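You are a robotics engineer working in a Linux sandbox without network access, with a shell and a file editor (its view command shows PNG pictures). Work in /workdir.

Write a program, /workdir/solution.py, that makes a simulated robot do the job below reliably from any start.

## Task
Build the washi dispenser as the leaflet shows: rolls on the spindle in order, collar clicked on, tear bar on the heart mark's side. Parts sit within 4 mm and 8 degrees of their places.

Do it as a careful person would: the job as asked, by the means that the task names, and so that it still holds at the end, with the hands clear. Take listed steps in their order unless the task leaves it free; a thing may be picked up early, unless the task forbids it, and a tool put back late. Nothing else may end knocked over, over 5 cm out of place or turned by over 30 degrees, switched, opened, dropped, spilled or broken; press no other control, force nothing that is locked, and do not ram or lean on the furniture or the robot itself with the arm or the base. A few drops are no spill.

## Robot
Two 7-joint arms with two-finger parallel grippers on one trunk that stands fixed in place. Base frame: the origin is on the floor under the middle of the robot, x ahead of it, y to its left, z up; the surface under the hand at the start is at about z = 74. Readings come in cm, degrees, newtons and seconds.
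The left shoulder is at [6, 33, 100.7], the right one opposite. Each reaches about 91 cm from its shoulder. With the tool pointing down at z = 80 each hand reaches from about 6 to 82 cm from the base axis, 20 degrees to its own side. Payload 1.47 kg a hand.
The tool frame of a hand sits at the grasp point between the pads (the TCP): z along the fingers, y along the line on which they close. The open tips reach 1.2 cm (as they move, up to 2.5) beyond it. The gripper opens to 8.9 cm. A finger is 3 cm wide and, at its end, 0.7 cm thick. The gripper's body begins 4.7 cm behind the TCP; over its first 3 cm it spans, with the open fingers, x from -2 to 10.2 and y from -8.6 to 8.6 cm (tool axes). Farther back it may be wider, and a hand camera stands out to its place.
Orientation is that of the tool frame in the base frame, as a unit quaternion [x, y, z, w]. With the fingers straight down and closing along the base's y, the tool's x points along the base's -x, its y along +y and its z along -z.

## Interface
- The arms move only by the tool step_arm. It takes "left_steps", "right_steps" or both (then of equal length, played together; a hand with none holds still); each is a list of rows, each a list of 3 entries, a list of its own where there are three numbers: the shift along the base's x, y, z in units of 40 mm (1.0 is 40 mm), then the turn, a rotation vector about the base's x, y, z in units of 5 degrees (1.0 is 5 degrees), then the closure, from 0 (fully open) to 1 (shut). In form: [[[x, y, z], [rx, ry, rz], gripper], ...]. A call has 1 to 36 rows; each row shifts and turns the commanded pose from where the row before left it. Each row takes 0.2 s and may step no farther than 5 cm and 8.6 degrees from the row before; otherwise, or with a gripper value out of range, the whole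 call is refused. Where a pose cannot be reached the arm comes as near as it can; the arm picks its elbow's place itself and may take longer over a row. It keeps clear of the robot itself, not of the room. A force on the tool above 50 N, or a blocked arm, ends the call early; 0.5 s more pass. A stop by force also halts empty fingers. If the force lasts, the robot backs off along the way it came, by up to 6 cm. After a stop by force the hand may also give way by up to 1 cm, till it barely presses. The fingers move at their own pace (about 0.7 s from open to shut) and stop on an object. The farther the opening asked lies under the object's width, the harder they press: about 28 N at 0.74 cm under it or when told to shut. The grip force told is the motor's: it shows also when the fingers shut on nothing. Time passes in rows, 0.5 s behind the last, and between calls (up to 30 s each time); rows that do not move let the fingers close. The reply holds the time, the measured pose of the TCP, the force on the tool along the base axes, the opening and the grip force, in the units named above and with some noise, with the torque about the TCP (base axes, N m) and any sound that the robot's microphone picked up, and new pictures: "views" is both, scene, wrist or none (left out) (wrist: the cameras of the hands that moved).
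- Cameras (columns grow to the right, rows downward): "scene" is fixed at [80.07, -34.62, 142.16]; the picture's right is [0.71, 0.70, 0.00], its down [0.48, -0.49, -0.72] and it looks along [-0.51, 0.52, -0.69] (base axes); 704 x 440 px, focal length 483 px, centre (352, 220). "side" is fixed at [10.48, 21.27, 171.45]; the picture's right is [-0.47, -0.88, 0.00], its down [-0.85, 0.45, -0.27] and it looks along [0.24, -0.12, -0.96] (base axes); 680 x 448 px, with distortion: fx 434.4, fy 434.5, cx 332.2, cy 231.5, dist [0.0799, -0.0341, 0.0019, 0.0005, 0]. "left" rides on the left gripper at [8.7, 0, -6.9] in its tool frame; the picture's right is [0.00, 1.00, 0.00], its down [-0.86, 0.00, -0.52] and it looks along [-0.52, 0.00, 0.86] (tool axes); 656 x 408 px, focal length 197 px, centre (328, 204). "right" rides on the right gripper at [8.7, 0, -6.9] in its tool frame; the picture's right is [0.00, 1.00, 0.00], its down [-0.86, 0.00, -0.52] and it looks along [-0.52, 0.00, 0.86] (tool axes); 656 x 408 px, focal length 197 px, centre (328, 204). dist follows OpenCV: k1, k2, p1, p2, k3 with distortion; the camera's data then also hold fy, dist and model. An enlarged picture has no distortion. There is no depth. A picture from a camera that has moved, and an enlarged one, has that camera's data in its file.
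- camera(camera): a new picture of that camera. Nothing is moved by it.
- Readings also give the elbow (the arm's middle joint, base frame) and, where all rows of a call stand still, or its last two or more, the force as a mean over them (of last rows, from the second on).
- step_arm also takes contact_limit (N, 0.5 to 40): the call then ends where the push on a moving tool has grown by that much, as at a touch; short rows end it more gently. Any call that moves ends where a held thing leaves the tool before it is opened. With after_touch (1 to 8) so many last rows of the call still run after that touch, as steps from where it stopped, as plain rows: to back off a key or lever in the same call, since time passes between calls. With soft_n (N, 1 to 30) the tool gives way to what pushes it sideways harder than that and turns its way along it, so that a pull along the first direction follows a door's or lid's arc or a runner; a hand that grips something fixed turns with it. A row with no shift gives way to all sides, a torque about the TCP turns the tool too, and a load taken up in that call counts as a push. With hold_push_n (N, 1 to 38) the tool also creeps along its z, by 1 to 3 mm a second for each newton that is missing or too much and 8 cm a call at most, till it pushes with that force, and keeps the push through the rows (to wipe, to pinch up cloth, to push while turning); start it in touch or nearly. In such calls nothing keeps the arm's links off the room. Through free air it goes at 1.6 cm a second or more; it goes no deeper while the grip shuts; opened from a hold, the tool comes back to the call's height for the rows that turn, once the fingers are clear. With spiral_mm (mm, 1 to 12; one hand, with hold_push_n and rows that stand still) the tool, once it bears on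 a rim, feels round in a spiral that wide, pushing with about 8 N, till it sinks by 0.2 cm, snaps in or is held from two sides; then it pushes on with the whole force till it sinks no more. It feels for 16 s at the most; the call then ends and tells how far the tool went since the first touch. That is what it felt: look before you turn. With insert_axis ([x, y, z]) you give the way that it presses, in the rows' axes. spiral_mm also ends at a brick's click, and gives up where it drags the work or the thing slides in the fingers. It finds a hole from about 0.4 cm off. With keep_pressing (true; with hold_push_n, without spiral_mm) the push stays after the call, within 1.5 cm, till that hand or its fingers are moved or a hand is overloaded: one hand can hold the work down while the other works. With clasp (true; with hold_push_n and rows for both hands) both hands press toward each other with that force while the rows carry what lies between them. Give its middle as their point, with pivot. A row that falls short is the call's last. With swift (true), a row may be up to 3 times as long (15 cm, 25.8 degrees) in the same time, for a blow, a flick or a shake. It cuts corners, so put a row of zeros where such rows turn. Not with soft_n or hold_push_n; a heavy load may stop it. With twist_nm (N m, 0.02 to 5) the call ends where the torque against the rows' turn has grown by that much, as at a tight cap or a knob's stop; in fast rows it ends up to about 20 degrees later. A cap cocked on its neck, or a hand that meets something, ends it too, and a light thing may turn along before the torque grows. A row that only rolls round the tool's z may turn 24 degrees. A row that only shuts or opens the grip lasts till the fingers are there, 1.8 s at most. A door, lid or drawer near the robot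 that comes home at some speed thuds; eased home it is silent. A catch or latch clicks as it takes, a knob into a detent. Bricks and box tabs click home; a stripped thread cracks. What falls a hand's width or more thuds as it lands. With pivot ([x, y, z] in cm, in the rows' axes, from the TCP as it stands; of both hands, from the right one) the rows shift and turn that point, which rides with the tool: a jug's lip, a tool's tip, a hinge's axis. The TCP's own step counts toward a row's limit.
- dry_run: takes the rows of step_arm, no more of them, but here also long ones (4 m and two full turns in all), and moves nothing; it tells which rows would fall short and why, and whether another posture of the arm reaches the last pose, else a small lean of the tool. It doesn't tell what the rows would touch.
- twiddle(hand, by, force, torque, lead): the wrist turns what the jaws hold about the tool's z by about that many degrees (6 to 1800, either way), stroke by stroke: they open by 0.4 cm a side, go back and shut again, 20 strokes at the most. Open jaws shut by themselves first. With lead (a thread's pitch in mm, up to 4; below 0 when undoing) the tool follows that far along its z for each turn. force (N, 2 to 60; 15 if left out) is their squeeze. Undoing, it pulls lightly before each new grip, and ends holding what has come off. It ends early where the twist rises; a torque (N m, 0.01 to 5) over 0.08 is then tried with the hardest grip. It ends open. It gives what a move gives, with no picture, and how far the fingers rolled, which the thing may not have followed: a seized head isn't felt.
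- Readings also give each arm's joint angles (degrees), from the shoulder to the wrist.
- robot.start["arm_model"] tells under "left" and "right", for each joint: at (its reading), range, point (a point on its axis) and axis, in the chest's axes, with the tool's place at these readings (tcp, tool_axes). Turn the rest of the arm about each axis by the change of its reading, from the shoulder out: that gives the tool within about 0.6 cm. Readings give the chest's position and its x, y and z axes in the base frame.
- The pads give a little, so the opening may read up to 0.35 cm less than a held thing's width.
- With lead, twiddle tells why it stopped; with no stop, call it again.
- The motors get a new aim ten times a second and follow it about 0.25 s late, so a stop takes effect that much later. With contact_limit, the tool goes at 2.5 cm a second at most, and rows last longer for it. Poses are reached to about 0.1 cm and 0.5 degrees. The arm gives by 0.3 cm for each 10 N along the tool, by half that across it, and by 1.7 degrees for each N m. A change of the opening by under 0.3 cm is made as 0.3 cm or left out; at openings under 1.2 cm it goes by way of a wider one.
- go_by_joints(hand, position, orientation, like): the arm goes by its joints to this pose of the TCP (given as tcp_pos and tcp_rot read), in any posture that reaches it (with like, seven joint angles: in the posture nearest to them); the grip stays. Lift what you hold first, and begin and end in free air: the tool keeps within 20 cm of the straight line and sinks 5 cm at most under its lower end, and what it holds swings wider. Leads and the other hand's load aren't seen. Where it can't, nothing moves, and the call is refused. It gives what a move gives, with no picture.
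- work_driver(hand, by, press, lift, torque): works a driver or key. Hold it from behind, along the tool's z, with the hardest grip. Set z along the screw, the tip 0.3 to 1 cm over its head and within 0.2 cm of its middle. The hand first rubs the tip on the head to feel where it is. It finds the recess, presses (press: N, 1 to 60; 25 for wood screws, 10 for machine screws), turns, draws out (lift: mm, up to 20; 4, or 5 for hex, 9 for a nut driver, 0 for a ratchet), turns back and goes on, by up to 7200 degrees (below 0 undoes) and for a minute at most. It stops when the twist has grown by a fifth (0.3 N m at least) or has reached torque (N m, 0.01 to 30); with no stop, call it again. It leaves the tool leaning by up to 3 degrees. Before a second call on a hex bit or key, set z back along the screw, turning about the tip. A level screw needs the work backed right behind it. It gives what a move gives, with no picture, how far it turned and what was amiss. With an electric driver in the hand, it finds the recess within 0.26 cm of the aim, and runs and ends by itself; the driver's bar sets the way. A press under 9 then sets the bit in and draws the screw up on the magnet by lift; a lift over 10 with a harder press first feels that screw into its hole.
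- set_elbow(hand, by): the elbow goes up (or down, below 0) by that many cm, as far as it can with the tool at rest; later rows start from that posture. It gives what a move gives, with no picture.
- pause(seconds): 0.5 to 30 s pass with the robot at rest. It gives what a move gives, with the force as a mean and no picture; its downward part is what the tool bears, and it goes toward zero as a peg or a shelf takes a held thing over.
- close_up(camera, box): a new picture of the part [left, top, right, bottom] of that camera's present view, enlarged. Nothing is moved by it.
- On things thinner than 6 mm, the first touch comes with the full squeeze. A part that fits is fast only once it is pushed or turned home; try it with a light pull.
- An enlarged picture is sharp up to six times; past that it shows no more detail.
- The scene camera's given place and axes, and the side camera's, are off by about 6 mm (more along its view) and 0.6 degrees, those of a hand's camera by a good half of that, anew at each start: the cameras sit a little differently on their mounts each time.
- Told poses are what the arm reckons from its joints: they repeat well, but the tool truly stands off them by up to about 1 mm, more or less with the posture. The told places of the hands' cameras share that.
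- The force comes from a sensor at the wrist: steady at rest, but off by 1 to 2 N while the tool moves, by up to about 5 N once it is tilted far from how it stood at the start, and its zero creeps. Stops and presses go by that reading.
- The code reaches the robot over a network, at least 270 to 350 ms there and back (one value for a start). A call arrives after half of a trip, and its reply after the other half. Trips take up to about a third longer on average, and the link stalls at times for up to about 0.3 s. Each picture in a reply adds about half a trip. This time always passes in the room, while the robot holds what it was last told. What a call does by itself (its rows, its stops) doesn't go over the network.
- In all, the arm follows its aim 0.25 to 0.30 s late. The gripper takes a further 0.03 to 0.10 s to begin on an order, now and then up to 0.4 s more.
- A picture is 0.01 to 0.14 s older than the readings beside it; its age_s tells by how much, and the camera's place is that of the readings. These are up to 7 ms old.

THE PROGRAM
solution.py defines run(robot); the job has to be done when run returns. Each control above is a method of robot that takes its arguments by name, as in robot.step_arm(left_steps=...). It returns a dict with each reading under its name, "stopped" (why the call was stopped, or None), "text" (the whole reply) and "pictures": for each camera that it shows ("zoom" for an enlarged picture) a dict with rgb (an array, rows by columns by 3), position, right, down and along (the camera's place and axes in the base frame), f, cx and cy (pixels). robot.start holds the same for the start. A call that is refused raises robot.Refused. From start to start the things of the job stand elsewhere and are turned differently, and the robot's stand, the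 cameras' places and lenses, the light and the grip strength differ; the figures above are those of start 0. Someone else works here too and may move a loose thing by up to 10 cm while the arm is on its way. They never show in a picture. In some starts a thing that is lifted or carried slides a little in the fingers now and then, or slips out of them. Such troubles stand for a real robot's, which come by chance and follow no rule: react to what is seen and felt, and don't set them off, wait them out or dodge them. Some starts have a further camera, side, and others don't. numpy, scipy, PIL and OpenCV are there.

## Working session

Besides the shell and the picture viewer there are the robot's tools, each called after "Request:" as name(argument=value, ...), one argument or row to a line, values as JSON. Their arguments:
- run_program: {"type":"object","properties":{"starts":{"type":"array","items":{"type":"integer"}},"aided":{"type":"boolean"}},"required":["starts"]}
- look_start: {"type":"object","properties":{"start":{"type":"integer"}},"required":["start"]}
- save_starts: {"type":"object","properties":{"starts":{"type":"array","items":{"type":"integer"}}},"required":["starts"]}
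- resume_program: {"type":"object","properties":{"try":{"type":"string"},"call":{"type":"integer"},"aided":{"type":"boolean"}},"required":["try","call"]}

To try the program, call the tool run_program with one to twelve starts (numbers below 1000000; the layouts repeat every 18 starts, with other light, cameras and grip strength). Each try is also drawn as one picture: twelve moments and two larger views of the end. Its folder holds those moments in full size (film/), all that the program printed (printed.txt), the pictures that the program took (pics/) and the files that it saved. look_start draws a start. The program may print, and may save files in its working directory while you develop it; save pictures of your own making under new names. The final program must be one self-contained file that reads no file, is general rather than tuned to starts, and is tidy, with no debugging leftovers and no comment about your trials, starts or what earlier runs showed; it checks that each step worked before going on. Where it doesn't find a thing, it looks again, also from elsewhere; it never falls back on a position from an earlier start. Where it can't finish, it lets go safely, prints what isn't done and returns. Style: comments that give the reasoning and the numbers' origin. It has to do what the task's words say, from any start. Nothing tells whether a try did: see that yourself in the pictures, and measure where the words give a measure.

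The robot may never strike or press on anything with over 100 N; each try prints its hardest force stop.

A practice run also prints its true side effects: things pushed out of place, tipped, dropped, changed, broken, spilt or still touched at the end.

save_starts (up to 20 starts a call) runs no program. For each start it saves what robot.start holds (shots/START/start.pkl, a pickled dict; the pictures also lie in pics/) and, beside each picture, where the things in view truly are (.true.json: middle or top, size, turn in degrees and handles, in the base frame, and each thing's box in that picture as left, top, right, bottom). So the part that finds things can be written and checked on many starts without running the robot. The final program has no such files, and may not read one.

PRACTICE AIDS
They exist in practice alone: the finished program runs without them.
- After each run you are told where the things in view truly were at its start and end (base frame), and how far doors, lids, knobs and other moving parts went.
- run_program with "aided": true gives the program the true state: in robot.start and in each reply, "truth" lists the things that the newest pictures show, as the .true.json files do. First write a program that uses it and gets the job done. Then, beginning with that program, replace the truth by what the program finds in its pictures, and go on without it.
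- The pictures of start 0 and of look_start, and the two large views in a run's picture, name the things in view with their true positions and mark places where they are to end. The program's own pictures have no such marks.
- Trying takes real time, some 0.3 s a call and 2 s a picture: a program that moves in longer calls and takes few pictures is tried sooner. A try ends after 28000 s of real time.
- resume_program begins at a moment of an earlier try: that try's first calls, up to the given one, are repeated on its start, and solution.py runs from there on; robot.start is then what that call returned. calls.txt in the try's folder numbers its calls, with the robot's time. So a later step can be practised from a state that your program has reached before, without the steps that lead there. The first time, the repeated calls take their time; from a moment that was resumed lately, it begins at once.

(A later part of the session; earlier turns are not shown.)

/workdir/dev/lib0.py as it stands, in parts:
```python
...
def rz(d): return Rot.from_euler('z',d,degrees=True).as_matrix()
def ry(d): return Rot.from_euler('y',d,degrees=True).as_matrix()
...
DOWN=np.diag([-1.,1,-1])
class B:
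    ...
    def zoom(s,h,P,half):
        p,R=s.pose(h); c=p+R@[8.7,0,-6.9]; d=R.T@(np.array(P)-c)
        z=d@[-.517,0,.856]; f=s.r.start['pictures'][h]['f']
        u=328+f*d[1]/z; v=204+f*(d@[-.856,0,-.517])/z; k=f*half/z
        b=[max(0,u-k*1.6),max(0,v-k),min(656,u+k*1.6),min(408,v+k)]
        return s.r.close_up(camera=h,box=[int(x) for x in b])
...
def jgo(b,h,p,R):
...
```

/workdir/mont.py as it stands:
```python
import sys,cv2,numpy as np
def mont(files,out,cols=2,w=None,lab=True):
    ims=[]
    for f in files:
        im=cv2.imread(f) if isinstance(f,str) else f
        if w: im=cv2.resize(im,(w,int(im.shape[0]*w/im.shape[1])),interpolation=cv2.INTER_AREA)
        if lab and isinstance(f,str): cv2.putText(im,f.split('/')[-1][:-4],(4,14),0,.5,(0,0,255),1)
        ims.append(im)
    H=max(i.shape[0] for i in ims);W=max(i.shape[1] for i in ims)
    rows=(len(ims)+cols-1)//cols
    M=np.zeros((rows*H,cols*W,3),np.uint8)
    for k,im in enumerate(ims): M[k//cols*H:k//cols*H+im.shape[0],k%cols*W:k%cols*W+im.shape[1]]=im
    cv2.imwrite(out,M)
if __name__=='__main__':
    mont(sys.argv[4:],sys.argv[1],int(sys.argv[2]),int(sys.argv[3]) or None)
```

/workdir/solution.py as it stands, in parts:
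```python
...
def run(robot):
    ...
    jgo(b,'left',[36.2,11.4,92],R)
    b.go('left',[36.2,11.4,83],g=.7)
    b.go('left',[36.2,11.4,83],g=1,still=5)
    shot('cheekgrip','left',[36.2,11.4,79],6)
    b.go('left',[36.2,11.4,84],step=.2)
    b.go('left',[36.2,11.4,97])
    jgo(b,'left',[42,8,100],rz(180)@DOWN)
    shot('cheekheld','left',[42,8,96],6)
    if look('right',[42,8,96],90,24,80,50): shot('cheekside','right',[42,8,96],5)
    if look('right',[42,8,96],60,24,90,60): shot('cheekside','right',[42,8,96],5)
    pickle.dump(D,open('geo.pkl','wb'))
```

View /workdir/v/a.png

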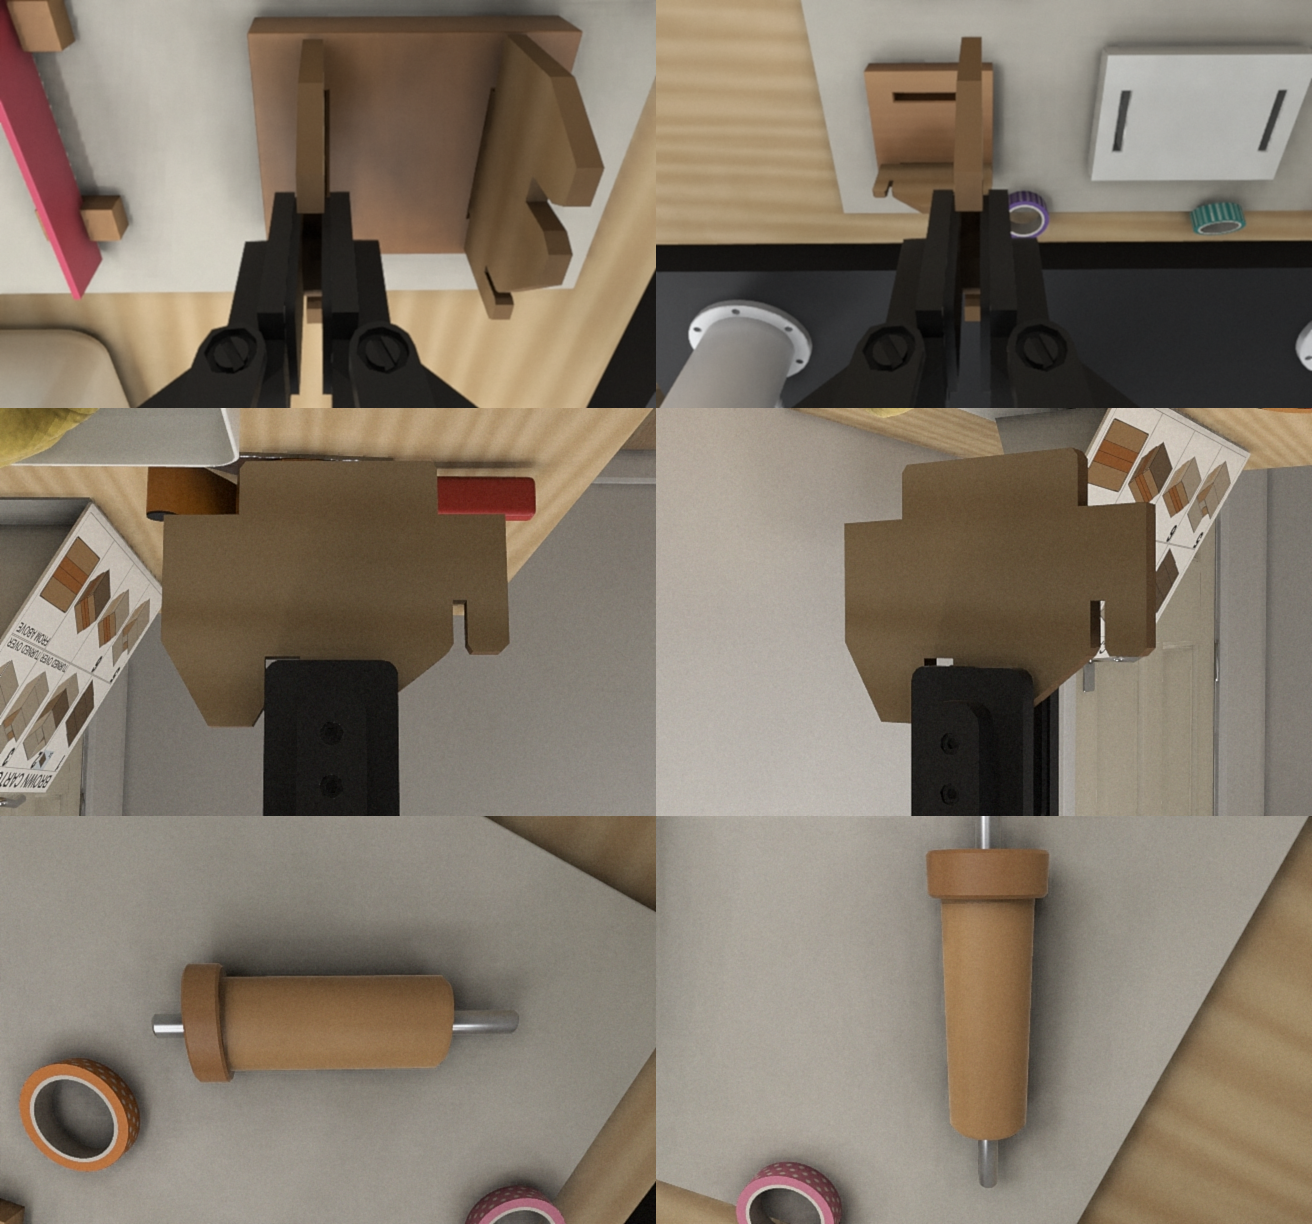

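```bash
cd /workdir; mkdir -p src; cat > src/10_geometry.py <<'E'
import itertools

import cv2
import numpy as np
from scipy.optimize import least_squares, linear_sum_assignment
from scipy.spatial.transform import Rotation

# ------------------------------------------------------------------ frames
# Lengths are in cm and angles in degrees. A pose is a 4 x 4 matrix.

X, Y, Z = np.eye(3)


def unit(v):
    return v / np.maximum(np.linalg.norm(v, axis=-1, keepdims=True), 1e-9)


def turn(rotvec):
    return Rotation.from_rotvec(np.array(rotvec, float), degrees=True).as_matrix()


def rotvec(R):
    return Rotation.from_matrix(R[:3, :3]).as_rotvec(degrees=True)


def pose(position=(0, 0, 0), R=np.eye(3)):
    T = np.eye(4)
    T[:3, :3], T[:3, 3] = R, position
    return T


def inv(T):
    return pose(-T[:3, :3].T @ T[:3, 3], T[:3, :3].T)


def carry(T, points):
    """Points of the frame T, told in the frame in which T is given."""
    return np.asarray(points, float) @ T[:3, :3].T + T[:3, 3]


def shifted(T, by):
    return pose(by) @ T


def nudged(T, change):
    """T after a shift and a turn (six numbers) in its own axes."""
    return T @ pose(change[:3], turn(change[3:6]))


def angle(a, b):
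    return np.degrees(np.arccos(np.clip(unit(a) @ unit(b), -1, 1)))


def heading(v):
    return np.degrees(np.arctan2(v[1], v[0]))


def swing(a, b):
    """The shortest turn that takes direction a to direction b."""
    axis = np.cross(a, b)
    return turn(angle(a, b) * unit(axis if np.linalg.norm(axis) > 1e-9 else np.cross(a, X + 0.1 * Y)))


def apart(A, B):
    """Distance and angle between two poses."""
    return np.linalg.norm(A[:3, 3] - B[:3, 3]), np.linalg.norm(rotvec(inv(A) @ B))


def between(A, B, share):
    return pose(A[:3, 3] + share * (B[:3, 3] - A[:3, 3]),
                turn(share * rotvec(B[:3, :3] @ A[:3, :3].T)) @ A[:3, :3])


def span(low, high, step):
    """Evenly spaced values from low to high, at most a step apart."""
    return np.linspace(low, high, int(np.ceil((high - low) / step - 1e-9)) + 1)


# ------------------------------------------------------------------ shapes

class Shape:
    """A rigid thing: convex solids (for occlusion and clearance) and the edges that a camera sees.

    An edge point has a tangent and, where one side of it is always the brighter one, a direction
    toward that side. Round parts also have tubes, whose outline depends on where the camera is.
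    """

    def __init__(self, spacing=0.2):
        self.spacing = spacing
        self.solids, self.tubes = [], []
        self.corners = np.zeros((0, 3))
        self.edges = np.zeros((0, 9))

    def prism(self, outline, low, high, axes=(0, 1, 2)):
        """A convex, counter-clockwise outline in the first two axes, drawn out along the third."""
        a = np.array(outline, float)
        n = unit((np.roll(a, -1, 0) - a) @ [[0, -1], [1, 0]])
        order = np.argsort(axes)
        normals = np.vstack([np.c_[n, np.zeros(len(n))], Z, -Z])[:, order]
        self.solids.append((normals, np.r_[(n * a).sum(1), high, -low]))
        ends = [np.c_[a, np.full(len(a), end)][:, order] for end in (low, high)]
        self.corners = np.vstack([self.corners] + ends)
        return self

    def box(self, x, y, z):
        return self.prism([(x[0], y[0]), (x[1], y[0]), (x[1], y[1]), (x[0], y[1])], *z)

    def rod(self, radius, low, high, outlined=True):
        t = np.linspace(0, 2 * np.pi, 20, endpoint=False)
        if outlined:
            self.tubes.append((radius, low, high))
        return self.prism(radius * np.c_[np.cos(t), np.sin(t)], low, high)

    def line(self, a, b, bright=(0, 0, 0)):
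        a, b = np.array(a, float), np.array(b, float)
        count = max(2, round(np.linalg.norm(b - a) / self.spacing))
        points = a + np.outer((np.arange(count) + 0.5) / count, b - a)
        self.edges = np.vstack([self.edges, np.c_[points, np.tile(np.r_[unit(b - a), bright], (count, 1))]])
        return self

    def frame(self, x, y, z, bright=0):
        """A level rectangle; bright is 1 if it is brighter outside, -1 if inside."""
        c = np.array([(x[0], y[0], z), (x[1], y[0], z), (x[1], y[1], z), (x[0], y[1], z)], float)
        for a, b in zip(c, np.roll(c, -1, 0)):
            self.line(a, b, bright * unit(np.cross(b - a, Z)))
        return self

    def circle(self, radius, z, bright=0):
        t = np.linspace(0, 2 * np.pi, max(20, round(2 * np.pi * radius / self.spacing)), endpoint=False)
        out = np.c_[np.cos(t), np.sin(t), 0 * t]
        self.edges = np.vstack([self.edges, np.c_[radius * out + z * Z, np.cross(Z, out), bright * out]])
        return self

    def outline(self, eye):
        """The edge points, with the tubes' outlines as seen from eye (in the shape's frame)."""
        rows, distance = [self.edges], np.hypot(eye[0], eye[1])
        for radius, low, high in self.tubes:
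            if distance > 1.5 * radius:
                z = span(low, high, self.spacing)[1:-1]
                for side in (-1, 1):
                    t = np.arctan2(eye[1], eye[0]) + side * np.arccos(radius / distance)
                    row = [radius * np.cos(t), radius * np.sin(t), 0, 0, 0, 1, 0, 0, 0]
                    rows.append(row + np.outer(z, np.eye(9)[2]))
        return np.vstack(rows)

    def hides(self, points, eye, grow):
        """Which of the points the solids, grown by that much, hide from eye."""
        hidden = np.zeros(len(points), bool)
        for normals, offsets in self.solids:
            room = offsets + grow - points @ normals.T
            rate = (eye - points) @ normals.T
            t = room / np.where(np.abs(rate) < 1e-9, 1e-9, rate)
            enter = np.where(rate <= -1e-9, t, 0).max(1).clip(0)
            hidden |= enter < np.where(rate > -1e-9, t, 1).min(1).clip(None, 1)
        return hidden

    def distance(self, points):
        """Distance of each point from the solids; a little short near their corners."""
        return np.min([(points @ normals.T - offsets).max(1) for normals, offsets in self.solids], 0)
E
cat > dev/meas.py <<'E'
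import sys; sys.path.insert(0,'/workdir')
exec(open('/workdir/src/10_geometry.py').read())
import pickle
from mont import mont
D=pickle.load(open('/workdir/dev/geo.pkl','rb'))
mount={'left':np.eye(4),'right':np.eye(4)}
def camT(z,m=None):
    T=pose(z['position'],Rotation.from_matrix(np.c_[z['right'],z['down'],z['along']]).as_matrix())
    return T@(mount[z['hand']] if m is None else m)
def proj(z,P,m=None):
    q=carry(inv(camT(z,m)),P); return q[:,:2]/q[:,2:]*z['f']+[z['cx']-.5,z['cy']-.5]
def rect(z,T,x,y,ppc):
    u,v=np.meshgrid(np.arange(x[0],x[1],1/ppc),np.arange(y[1],y[0],-1/ppc))
    uv=proj(z,carry(T,np.c_[u.ravel(),v.ravel(),0*u.ravel()])).astype(np.float32).reshape(*u.shape,2)
    return cv2.remap(z['rgb'],uv[...,0],uv[...,1],cv2.INTER_CUBIC)
def match(z,E,T,reach,m=None):
    img=cv2.GaussianBlur(z['rgb'].astype(np.float32),(0,0),1.0)
    P=carry(T,E[:,:3]); uv=proj(z,P,m); t=unit(proj(z,P+.01*E[:,3:6]@T[:3,:3].T,m)-uv); n=t@[[0,1],[-1,0]]
    s=np.arange(-reach-1,reach+2); pr=0
    for k in(-2,0,2):
        g=(uv[:,None]+s[None,:,None]*n[:,None]+k*t[:,None]).astype(np.float32); pr=pr+cv2.remap(img,g[...,0],g[...,1],cv2.INTER_LINEAR)/3
    G=np.linalg.norm(pr[:,2:]-pr[:,:-2],axis=2)/2
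    k=G[:,1:-1].argmax(1)+1; i=np.arange(len(k)); a,b,c=G[i,k-1],G[i,k],G[i,k+1]
    off=k-reach+np.clip(.5*(a-c)/np.minimum(a-2*b+c,-1e-6),-.5,.5)
    ok=(b>3)&(b>=a)&(b>=c)&(uv>reach).all(1)&(uv[:,0]<656-reach)&(uv[:,1]<408-reach)
    return E[ok,:3],(uv+off[:,None]*n)[ok],n[ok]
if __name__=='__main__':
    out=[]
    S=Shape().frame((-5.2,5.2),(-7.2,7.2),0)
    B=pose([34.2,-8,77])
    for z in D['base']:
        im=z['rgb'].copy()
        for u in proj(z,carry(B,S.edges[:,:3])): cv2.circle(im,tuple(np.round(u).astype(int)),1,(255,0,0),-1)
        out.append(im[:,:,::-1])
    mont(out,'/workdir/v/a.png',3,440)
E
python3 dev/meas.py
```

```text
(no output)
```

View /workdir/v/a.png

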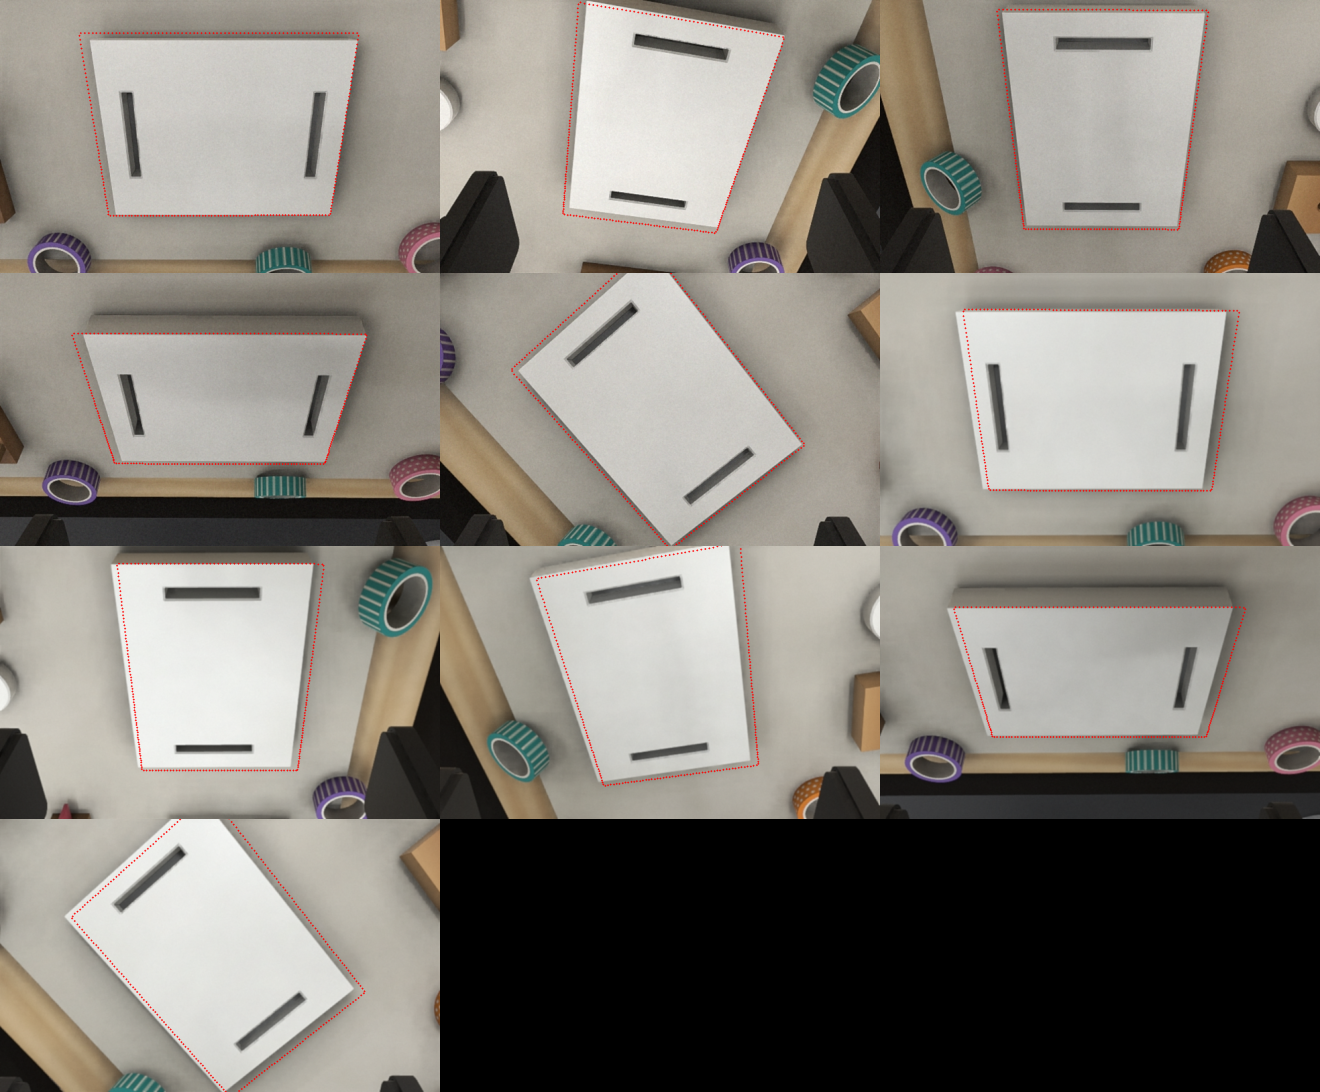

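```bash
cd /workdir; cat > dev/cal.py <<'E'
exec(open('/workdir/dev/meas.py').read().split("if __name__")[0])
S=Shape().frame((-5.2,5.2),(-7.2,7.2),0)
B0=pose([34.2,-8,77])
NOM=pose([8.7,0,-6.9],np.c_[[0,1,0],[-.856,0,-.517],[-.517,0,.856]])
NOM[:3,:3]=Rotation.from_matrix(NOM[:3,:3]).as_matrix()
for mode in('tcp','told'):
  for h in('left','right'):
    Zs=[dict(z) for z in D['base'] if z['hand']==h]
    if mode=='tcp':
        for z in Zs:
            T=pose(*z['tcp'])@NOM; z['position']=T[:3,3]; z['right'],z['down'],z['along']=T[:3,:3].T
    x=np.zeros(12)
    for reach in(20,12,5,3):
        M=[match(z,S.edges,nudged(B0,x[6:]),reach,nudged(np.eye(4),x[:6])) for z in Zs]
        def res(x):
            m=nudged(np.eye(4),x[:6]);B=nudged(B0,x[6:])
            return np.concatenate([((proj(z,carry(B,P),m)-uv)*n).sum(1) for z,(P,uv,n) in zip(Zs,M)]+[x[9:11]*100])
        r=least_squares(res,x,loss='cauchy',f_scale=1); x=r.x
    print(mode,h,np.round(x,3),'med',np.median(np.abs(r.fun)).round(2),len(r.fun))
    if mode=='told': mount[h]=nudged(np.eye(4),x[:6])
pickle.dump(mount,open('/workdir/dev/mount.pkl','wb'))
for k in D:
  for z in D[k]:
    if k in('base','rack'):
      d=inv(pose(*z['tcp'])@NOM)@camT(z,np.eye(4)); print(k,z['hand'],d[:3,3].round(2),rotvec(d).round(2))
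E
python3 dev/cal.py
```

```text
tcp left [ 0.376  0.179 -0.484 -0.056  0.223  0.362 -0.016  0.019  0.019 -0.008
 -0.002 -0.123] med 0.17 1208
tcp right [-0.015  0.408 -0.83   0.225 -0.191 -0.335 -0.019 -0.057  0.121  0.006
  0.217  0.013] med 0.21 1219
told left [ 0.331  0.103 -0.455 -0.118  0.221  0.207 -0.024  0.059  0.015 -0.002
 -0.     0.131] med 0.23 1208
told right [ 0.028  0.353 -0.712  0.427 -0.372 -0.242 -0.097 -0.082 -0.075  0.001
  0.003 -0.027] med 0.23 1218
base right [0.04 0.1  0.1 ] [-0.06  0.04 -0.1 ]
base right [0.1  0.05 0.01] [ 0.03  0.03 -0.26]
base right [-0.09  0.05  0.04] [-0.05  0.11 -0.09]
base right [0.07 0.06 0.07] [ 0.06 -0.02  0.06]
base right [0.   0.09 0.05] [-0.17  0.01 -0.07]
base left [-0.01  0.02  0.  ] [-0.01  0.1  -0.08]
base left [0.01 0.07 0.02] [-0.03  0.08 -0.11]
base left [ 0.02  0.04 -0.02] [ 0.08  0.05 -0.01]
base left [-0.01  0.04 -0.02] [-0.01  0.17 -0.18]
base left [-0.01  0.01 -0.02] [-0.02  0.02 -0.09]
rack left [-0.05  0.05 -0.02] [ 0.03  0.02 -0.11]
rack left [-0.05 -0.   -0.01] [-0.07  0.1  -0.14]
rack left [-0.05 -0.   -0.07] [-0.07  0.14 -0.29]
rack left [0.   0.09 0.01] [ 0.06  0.07 -0.16]
```

```bash
cd /workdir; cat > dev/rects.py <<'E'
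exec(open('/workdir/dev/meas.py').read().split("if __name__")[0])
mount.update(pickle.load(open('/workdir/dev/mount.pkl','rb')))
def grid(im,x,y,ppc,step=1):
    im=im[:,:,::-1].copy()
    for a in np.arange(np.ceil(x[0]/step)*step,x[1],step):
        u=int(round((a-x[0])*ppc)); cv2.line(im,(u,0),(u,8),(0,0,255)); cv2.putText(im,f'{a:g}',(u-6,20),0,.4,(0,0,255))
        for b in np.arange(np.ceil(y[0]/step)*step,y[1],step):
            v=int(round((y[1]-b)*ppc)); cv2.drawMarker(im,(u,v),(255,0,0),cv2.MARKER_CROSS,5)
    for b in np.arange(np.ceil(y[0]/step)*step,y[1],step):
        v=int(round((y[1]-b)*ppc)); cv2.putText(im,f'{b:g}',(2,v+4),0,.4,(0,0,255))
    return im
def G(z,T,x,y,ppc): return grid(rect(z,T,x,y,ppc),x,y,ppc)
if __name__=='__main__':
    XZ=np.c_[X,Z,-Y]; YZ=np.c_[Y,Z,X]
    a=G(D['cheekside'][0],pose([41.9,7.7,95.6-3.35],XZ),(-5,5),(-.5,7),66)
    b=G(D['rack'][0],pose([36.5,11.4,75.3],YZ),(-5,5),(-.5,7),66)
    c=G(D['spindle'][0],pose([36.2,-28.4,76.7],turn([0,0,22])),(-7.5,7.5),(-2.5,2.5),44)
    d=G(D['rack'][1],pose([33.2,11.4,76.7]),(-7.5,7.5),(-5,5),44)
    mont([a,b,c,d],'/workdir/v/a.png',2)
E
python3 dev/rects.py
```

```text
(no output)
```

View /workdir/v/a.png

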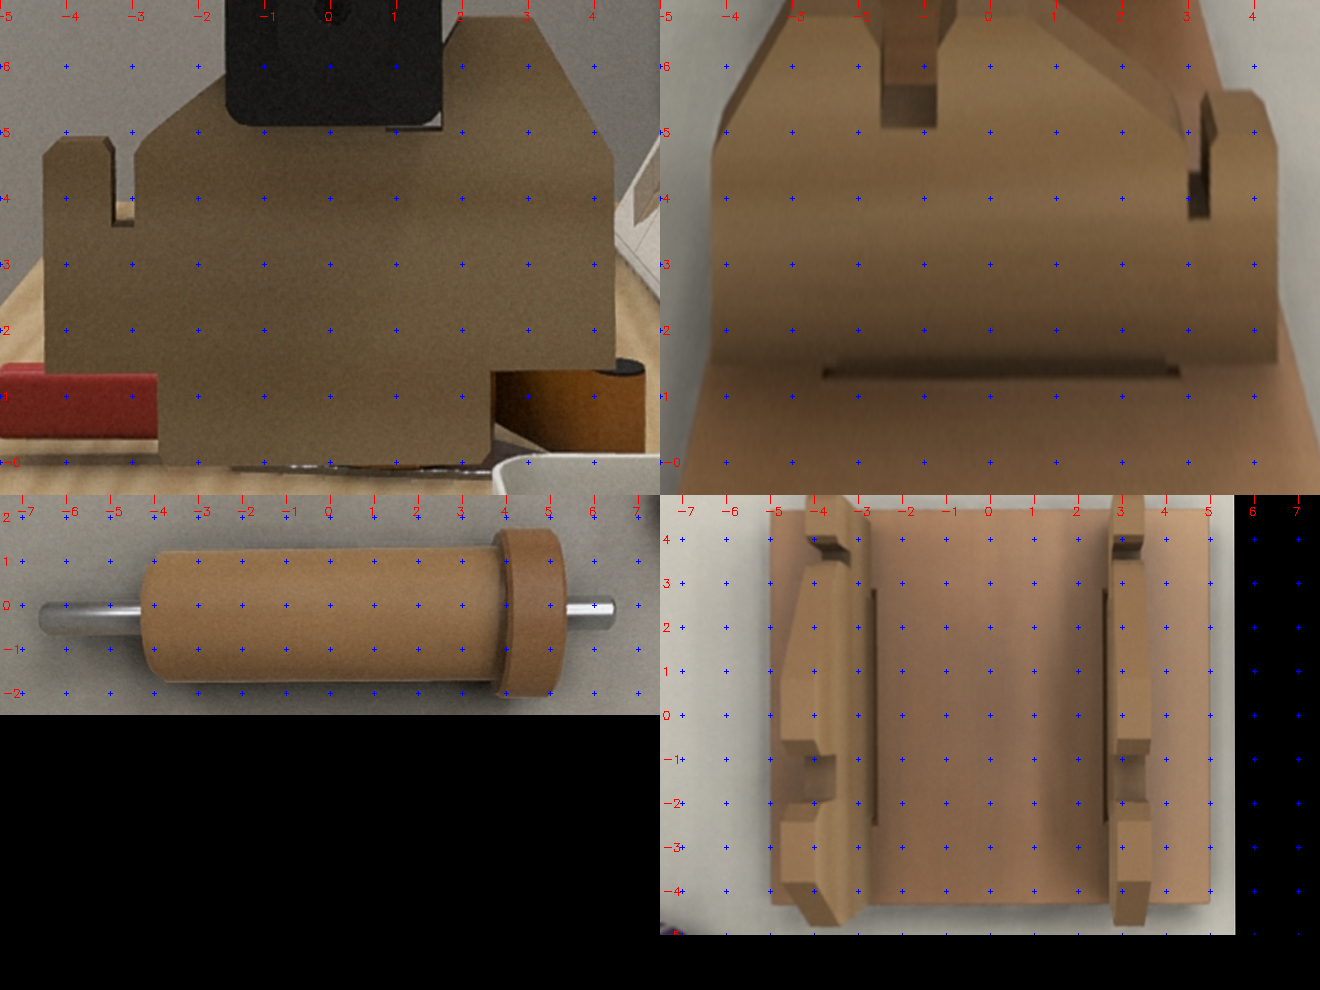

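```bash
cd /workdir; cat > dev/r2.py <<'E'
exec(open('/workdir/dev/rects.py').read().split("if __name__=='__main__':\n    XZ")[0])
a=G(D['block'][0],pose([49.2,-14,76.8]),(-3,3),(-3,3),73)
b=G(D['collar'][0],pose([48.9,-6.7,76.2]),(-3,3),(-3,3),73)
c=G(D['roll'][0],pose([44.6,-21.5,76.5]),(-3,3),(-3,3),73)
d=G(D['base'][1],pose([34.2,-8,77]),(-3,3),(-8,-2),73)
e=G(D['bar'][1],pose([45.7,11,76.2]),(-7,7),(-7,7),31)
f=G(D['bar'][0],pose([45.85,11,75],np.c_[Y,Z,X]),(-7,7),(-5,9),31)
mont([a,b,c,d,e,f],'/workdir/v/a.png',3)
E
python3 dev/r2.py
```

```text
(no output)
```

View /workdir/v/a.png

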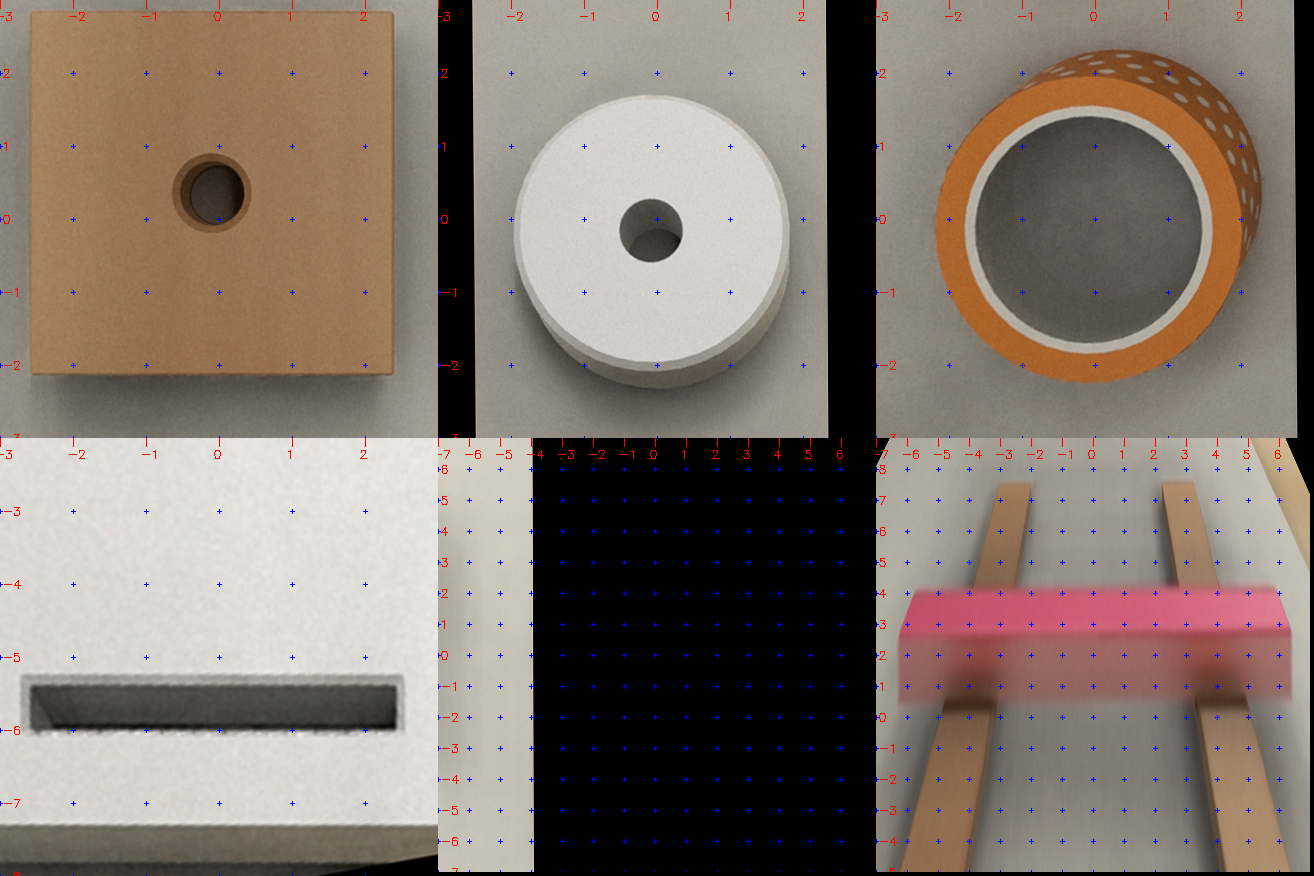

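```bash
cd /workdir; cat > dev/pfit.py <<'E'
exec(open('/workdir/dev/rects.py').read().split("if __name__=='__main__':\n    XZ")[0])
def pfit(name,Zs,T0,build,p0,reaches=(6,4,3,2),draw=None,fix=[]):
    keys=list(p0); x=np.r_[np.zeros(6*len(Zs)),[p0[k] for k in keys]]; n=len(Zs)
    def rows(x,i,S=None):
        T=nudged(nudged(T0,np.r_[0,0,0,x[3:6]]),np.r_[x[6*i:6*i+3],0,0,0])
        S=S or build(**dict(zip(keys,x[6*n:])))
        eye=carry(inv(T),camT(Zs[i])[:3,3]); return T,S,S.outline(eye),eye
    for reach in reaches:
        M=[]
        for i,z in enumerate(Zs):
            T,S,E,eye=rows(x,i); idx=np.where(~S.hides(E[:,:3],eye,-.012))[0]
            P,uv,nn=match(z,E[idx],T,reach)
            ii=[idx[np.argmin(np.abs(E[idx,:3]-p).sum(1))] for p in P]; M.append((np.array(ii),uv,nn))
        def res(x):
            S=build(**dict(zip(keys,x[6*n:]))); o=[]
            for i,z in enumerate(Zs):
                T,_,E,_=rows(x,i,S); ii,uv,nn=M[i]
                o.append(((proj(z,carry(T,E[ii,:3]))-uv)*nn).sum(1)); o.append((x[6*i:6*i+3]-x[:3])*10)
            o.append(x[:6*n]*.1); o.append(x[fix]*100); o.append((x[6*n:]-list(p0.values()))*3)
            return np.concatenate(o)
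        r=least_squares(res,x,loss='cauchy',f_scale=.7); x=r.x
    print(name,'pos',rows(x,0)[0][:3,3].round(2),x[3:6].round(1),{k:round(float(v),3) for k,v in zip(keys,x[6*n:])},'med',np.median(np.abs(r.fun)).round(2))
    out=[]
    for i,z in enumerate(Zs):
        T,S,E,eye=rows(x,i); im=z['rgb'][:,:,::-1].copy()
        for u in proj(z,carry(T,E[~S.hides(E[:,:3],eye,-.012),:3])): cv2.circle(im,tuple(np.round(u*8).astype(int)),6,(0,255,0),-1,shift=3)
        out.append(im)
    return out
class FS(Shape):  # fixed counts
    def line(s,a,b,bright=(0,0,0),count=14):
        a,b=np.array(a,float),np.array(b,float); P=a+np.outer((np.arange(count)+1)/(count+1),b-a)
        s.edges=np.vstack([s.edges,np.c_[P,np.tile(np.r_[unit(b-a),bright],(count,1))]]); return s
    def circle(s,r,z,bright=0):
        t=np.linspace(0,2*np.pi,48,endpoint=False); o=np.c_[np.cos(t),np.sin(t),0*t]
        s.edges=np.vstack([s.edges,np.c_[r*o+z*Z,np.cross(Z,o),0*o]]); return s
    def outline(s,eye):
        rows=[s.edges];d=np.hypot(*eye[:2])
        for r,lo,hi in s.tubes:
            z=np.linspace(lo,hi,16)[1:-1]
            for sd in(-1,1):
                t=np.arctan2(eye[1],eye[0])+sd*np.arccos(min(1,r/d)); rows.append([r*np.cos(t),r*np.sin(t),0,0,0,1,0,0,0]+np.outer(z,np.eye(9)[2]))
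        return np.vstack(rows)
def roll(a,b): return FS().rod(2.1,-1.5,0,False).circle(2.1,0).circle(a,0).circle(b,0).circle(2.1,-1.5)
def collar(a,h,c): return FS().rod(1.8,-1.2,0,False).rod(1.9,-1.1,-.1,False).circle(a,0).circle(h,0).circle(1.9,-c)
def block(w,h,c,d): return FS().box((-2.5,2.5),(-2.5,2.5),(-1.8,-.2)).frame((-w,w),(-w,w),0).circle(c,0).circle(h,-d)
def base(y,l,w,d,L,W):
    s=FS().box((-5.2,5.2),(-7.2,7.2),(-2,-.2)).frame((-5.2,5.2),(-7.2,7.2),0)
    for k in(-y,y): s.frame((-l,l),(k-w,k+w),-d).frame((-L,L),(k-W,k+W),0)
    return s
def spindle(z0,z1,z2,r,rp,c,c2):
    s=FS().rod(rp,-6.45,z0).rod(1.9,z0+c2,z1-c2).rod(r,z1,z2-c).rod(r-c,z1,z2,False).rod(rp,z2,6.45)
    return s.circle(1.9,z0+c2).circle(1.9,z1-c2).circle(1.9-c2,z0).circle(r-c,z2).circle(r,z2-c).circle(rp-.05,-6.5).circle(rp-.05,6.5)
def cheek(x0,x1,n0,n1,nz,s0,s1,sz,st,t0,t1,hs,hb,top):
    pts=[(x0,0),(x0,st-.2),(x0+.25,st),(s0-.15,st),(s0,st-.2),(s0,sz),(s1,sz),(s1,st-.2),(s1+.2,hs),(t0,top),(n0-.3,top),(n0,top-.5),(n0,nz),(n1,nz),(n1,top-.5),(n1+.3,top),(t1,top),(x1,hb),(x1,0)]
    s=FS().box((x0,x1),(-.3,.3),(0,2))
    for a,b in zip(pts,pts[1:]): s.line((a[0],.3,a[1]),(b[0],.3,b[1]),count=max(2,int(np.hypot(*np.subtract(PT[pts.index(a)],PT[pts.index(a)+1]))*8)) if PT else 3)
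    if not PT: PT.extend(pts)
    return s
PT=[]
if __name__=='__main__':
    o=pfit('roll',D['roll'],pose([44.52,-21.62,76.5]),roll,dict(a=1.55,b=1.69),(9,5,3,2))[1:2]
    o+=pfit('collar',D['collar'],pose([48.82,-6.85,76.2]),collar,dict(a=1.8,h=.43,c=.1),(9,5,3,2))[1:2]
    o+=pfit('block',D['block'],pose([49.1,-13.63,76.8]),block,dict(w=2.48,h=.43,c=.54,d=.1),(8,5,3,2))[1:2]
    pfit('base',D['base'],pose([34.15,-8.02,77]),base,dict(y=5.6,l=2.52,w=.32,d=.1,L=2.62,W=.42),(4,2,2))
    R=turn([0,0,22])@turn([0,-93,0])
    o+=pfit('spindle',D['spindle'],pose([36.2,-28.6,76.7],R),spindle,dict(z0=-5.1,z1=-3.9,z2=4.0,r=1.5,rp=.4,c=.25,c2=.08),(8,5,3,2,2))
    p=dict(x0=-4.2,x1=4.4,n0=.95,n1=1.8,nz=3.62,s0=-3.22,s1=-2.88,sz=2.2,st=3.5,t0=-.6,t1=3.15,hs=3.55,hb=3.2,top=5.3); cheek(**p)
    o+=pfit('cheek',D['rack'][:1],pose([36.2,11.55,76.75],turn([0,0,-90])),cheek,p,(5,3,2),fix=[3,4,5,1])
    mont(o,'/workdir/v/a.png',2)
E
python3 dev/pfit.py
```

```text
roll pos [ 44.51 -21.64  76.5 ] [ 0.1 -0.1  0. ] {'a': 1.552, 'b': 1.697} med 0.11
collar pos [48.81 -6.85 76.2 ] [ 0.   0.  -0.5] {'a': 1.798, 'h': 0.432, 'c': 0.1} med 0.07
block pos [ 49.09 -13.64  76.73] [ 1.8  0.  -0.1] {'w': 2.498, 'h': 0.441, 'c': 0.44, 'd': 0.005} med 0.16
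base pos [34.12 -8.07 76.94] [0.  0.1 0. ] {'y': 5.536, 'l': 2.524, 'w': 0.32, 'd': 0.014, 'L': 2.523, 'W': 0.32} med 0.17
spindle pos [ 36.11 -28.67  76.47] [0.4 0.3 6.2] {'z0': -5.159, 'z1': -3.957, 'z2': 3.848, 'r': 1.522, 'rp': 0.393, 'c': 0.022, 'c2': -0.0} med 0.21
cheek pos [36.2  11.52 76.77] [ 0. -0. -0.] {'x0': -4.242, 'x1': 4.352, 'n0': 0.922, 'n1': 1.789, 'nz': 3.597, 's0': -3.209, 's1': -2.881, 'sz': 2.225, 'st': 3.51, 't0': -0.448, 't1': 3.159, 'hs': 3.561, 'hb': 3.195, 'top': 5.283} med 0.05
```

View /workdir/v/a.png

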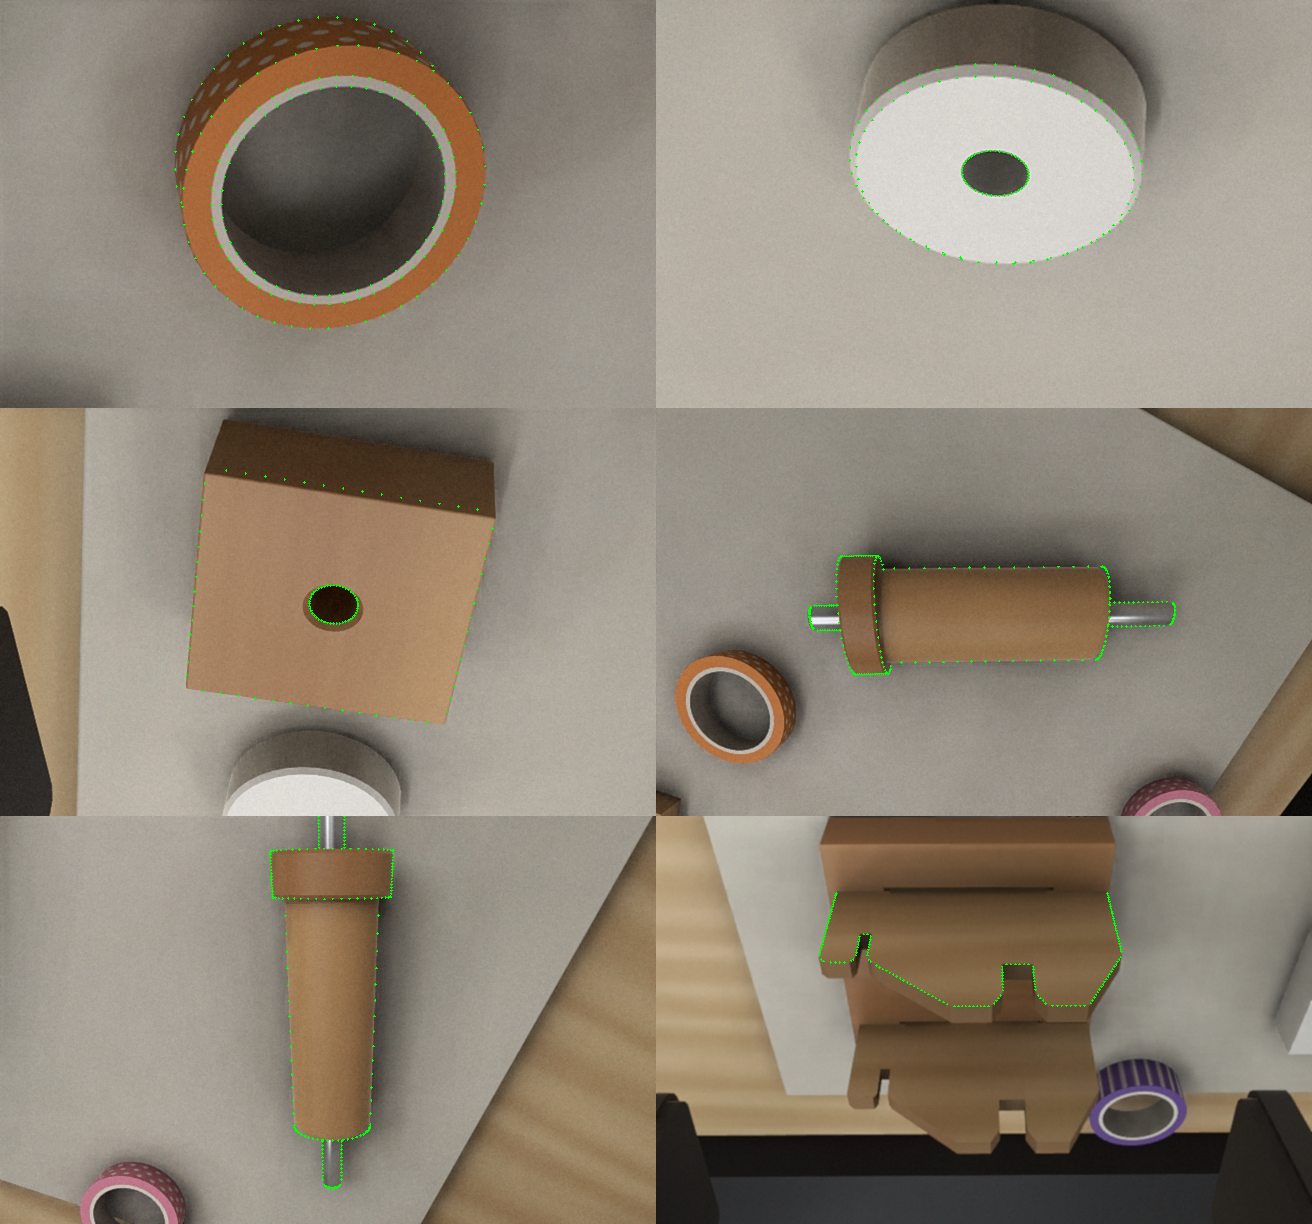

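```bash
cd /workdir; cat dev/lib0.py > solution.py; cat >> solution.py <<'E'
def run(robot):
    b=B(robot); L=[]
    jgo(b,'left',[35,38,105],rz(180)@DOWN)
    jgo(b,'right',[42,-12,92],rz(180)@DOWN)
    def rec(tag,box=[246,60,410,162]):
        b.last=robot.step_arm(right_steps=[[[0,0,0],[0,0,0],0]])
        r=robot.close_up(camera='right',box=box); z=r['pictures']['zoom']; z['hand']='right'; z['tcp']=b.pose('right'); z['tag']=tag; z['keys']=list(r); L.append(z)
    for i in range(4): rec('still')
    for i in range(3):
        robot.step_arm(right_steps=[[[.05/4,0,0],[0,0,0],0]]); rec('+.05x')
    robot.step_arm(right_steps=[[[0,0,1],[0,0,1],0]]*3+[[[0,0,-1],[0,0,-1],0]]*3); rec('updown')
    rec('wide',[0,0,656,408]); rec('mid',[164,20,492,224])
    jgo(b,'right',[56,-20,92],ry(-15)@DOWN@rz(0)) 
    r=robot.camera(camera='right')
    b.zoom('right',[65,-24,78.5],4.5)
    b.zoom('right',[65,-12,78.5],4.5)
    pickle.dump(L,open('noise.pkl','wb'))
E
sed -i 's/^    print(.jgo.,h.*$//' solution.py
```

```text
(no output)
```

Request:
run_program(
  starts=[13],
)

```text
start 13: the program ran to its end; ended at 36 s after 30 calls; force stops 0; side effects: none; picture: runs/006_start13/film.png
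truly, at the start (base frame, cm): dispenser cheek middle [30.2, 11.4, 78.7], turned -90.0 degrees; dispenser cheek middle [36.2, 11.4, 78.7], turned -90.0 degrees; tear bar middle [45.7, 11.0, 76.5], turned -90.0 degrees; roll spindle middle [36.3, -28.6, 76.7], turned -68.0 degrees; washi roll middle [25.4, -23.5, 75.8], turned 119.0 degrees; washi roll middle [23.8, -12.6, 75.7], turned -127.0 degrees; washi roll middle [44.6, -21.5, 75.8], turned -38.0 degrees; washi roll middle [24.5, 4.3, 75.8], turned 51.0 degrees; washi roll middle [52.7, -22.5, 75.8], turned -101.0 degrees; spindle collar middle [48.9, -6.7, 75.6], turned -33.0 degrees; folded teal t-shirt middle [58.2, -48.4, 77.0], turned -89.0 degrees; folded teal t-shirt middle [58.8, -47.9, 75.0], turned -91.0 degrees; dispenser base middle [34.2, -8.0, 76.0], turned -90.0 degrees; dispenser kit board middle [39.2, -8.0, 75.4], turned -90.0 degrees; dispenser leaflet middle [72.4, -10.3, 87.3], turned -91.0 degrees; yellow t-shirt middle [61.4, 33.3, 77.7], its own corners (two of the hem, then the upper outer ends) [[62.8, 28.4, 74.5], [56.8, 30.2, 74.6], [52.7, 33.1, 74.5], [62.7, 36.8, 74.6]], the middle of its top edge [56.8, 31.5, 79.1], 18% lying open
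truly, at the end (base frame, cm): dispenser cheek middle [30.2, 11.4, 78.7], turned -90.0 degrees; dispenser cheek middle [36.2, 11.4, 78.7], turned -90.0 degrees; tear bar middle [45.7, 11.0, 76.5], turned -90.0 degrees; roll spindle middle [36.3, -28.6, 76.7], turned -68.0 degrees; washi roll middle [25.4, -23.5, 75.8], turned 119.0 degrees; washi roll middle [23.8, -12.6, 75.7], turned -127.0 degrees; washi roll middle [44.6, -21.5, 75.8], turned -38.0 degrees; washi roll middle [24.5, 4.3, 75.8], turned 51.0 degrees; washi roll middle [52.7, -22.5, 75.8], turned -101.0 degrees; spindle collar middle [48.9, -6.7, 75.6], turned -33.0 degrees; dispenser leaflet middle [72.4, -10.3, 87.3], turned -91.0 degrees; dispenser kit board middle [39.2, -8.0, 75.4], turned -90.0 degrees; dispenser base middle [34.2, -8.0, 76.0], turned -90.0 degrees; folded teal t-shirt middle [58.2, -48.4, 77.0], turned -89.0 degrees; folded teal t-shirt middle [58.8, -47.9, 75.0], turned -91.0 degrees; red tape gun middle [41.1, 62.0, 76.9], turned 0.0 degrees
```

```bash
cd /workdir; cat > dev/n.py <<'E'
exec(open('/workdir/dev/rects.py').read().split("if __name__=='__main__':\n    XZ")[0])
L=pickle.load(open('/workdir/runs/006_start13/noise.pkl','rb'))
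print(L[0]['keys'])
S=Shape().frame((-5.2,5.2),(-7.2,7.2),0)
for k in(-5.54,5.54): S.frame((-2.52,2.52),(k-.32,k+.32),-.02)
for z in L:
    x=np.zeros(6);B0=pose([34.12,-8.07,76.95])
    for reach in (8,3):
        P,uv,n=match(z,S.edges,nudged(B0,x),reach)
        x[:2]=least_squares(lambda x:((proj(z,carry(shifted(B0,[*x,0]),P))-uv)*n).sum(1),x[:2],loss='cauchy').x
    print(z['tag'],z['tcp'][0],rotvec(z['tcp'][1]@np.diag([1,-1,-1])).round(2),z['position'],z['along'],z['f'],x[:2].round(3))
E
python3 dev/n.py; P=runs/006_start13/pics; ls $P/*.png | tail -2 | xargs python3 mont.py v/a.png 2 0
```

```text
['stopped', 'text', '4.00 times; it has an f, cx and cy of its own', 'pictures']
still [ 42.01 -12.    92.  ] [-0.11  0.   -0.11] [ 50.58 -12.06  98.86] [-0.5175 -0.0023 -0.8556] 789.5 [0. 0.]
still [ 42.01 -12.01  91.99] [-0.11  0.   -0.11] [ 50.58 -12.06  98.85] [-0.5176 -0.0023 -0.8556] 789.5 [0. 0.]
still [ 42.01 -12.01  91.99] [-0.11  0.   -0.11] [ 50.58 -12.06  98.85] [-0.5176 -0.0023 -0.8556] 789.5 [0. 0.]
still [ 42.01 -12.01  91.99] [-0.11  0.   -0.11] [ 50.58 -12.06  98.85] [-0.5176 -0.0023 -0.8556] 789.5 [0. 0.]
+.05x [ 42.01 -12.01  91.99] [-0.11  0.   -0.11] [ 50.58 -12.06  98.85] [-0.5176 -0.0023 -0.8556] 789.5 [0. 0.]
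+.05x [ 42.12 -11.99  91.97] [-0.11  0.   -0.11] [ 50.69 -12.02  98.85] [-0.5177 -0.0023 -0.8555] 789.5 [0. 0.]
+.05x [ 42.12 -11.99  91.97] [-0.11  0.   -0.11] [ 50.69 -12.02  98.85] [-0.5178 -0.0023 -0.8555] 789.5 [0. 0.]
updown [ 42.12 -12.05  92.04] [ 0.   -0.11 -0.11] [ 50.72 -12.1   98.94] [-0.5154 -0.0012 -0.8569] 789.5 [0. 0.]
wide [ 42.12 -12.05  92.03] [ 0.   -0.11 -0.11] [ 50.72 -12.1   98.93] [-0.5155 -0.0013 -0.8569] 197.4 [ 0.047 -0.036]
mid [ 42.12 -12.05  92.03] [ 0.   -0.11 -0.11] [ 50.72 -12.1   98.93] [-0.5155 -0.0012 -0.8569] 394.8 [ 0.036 -0.037]
```

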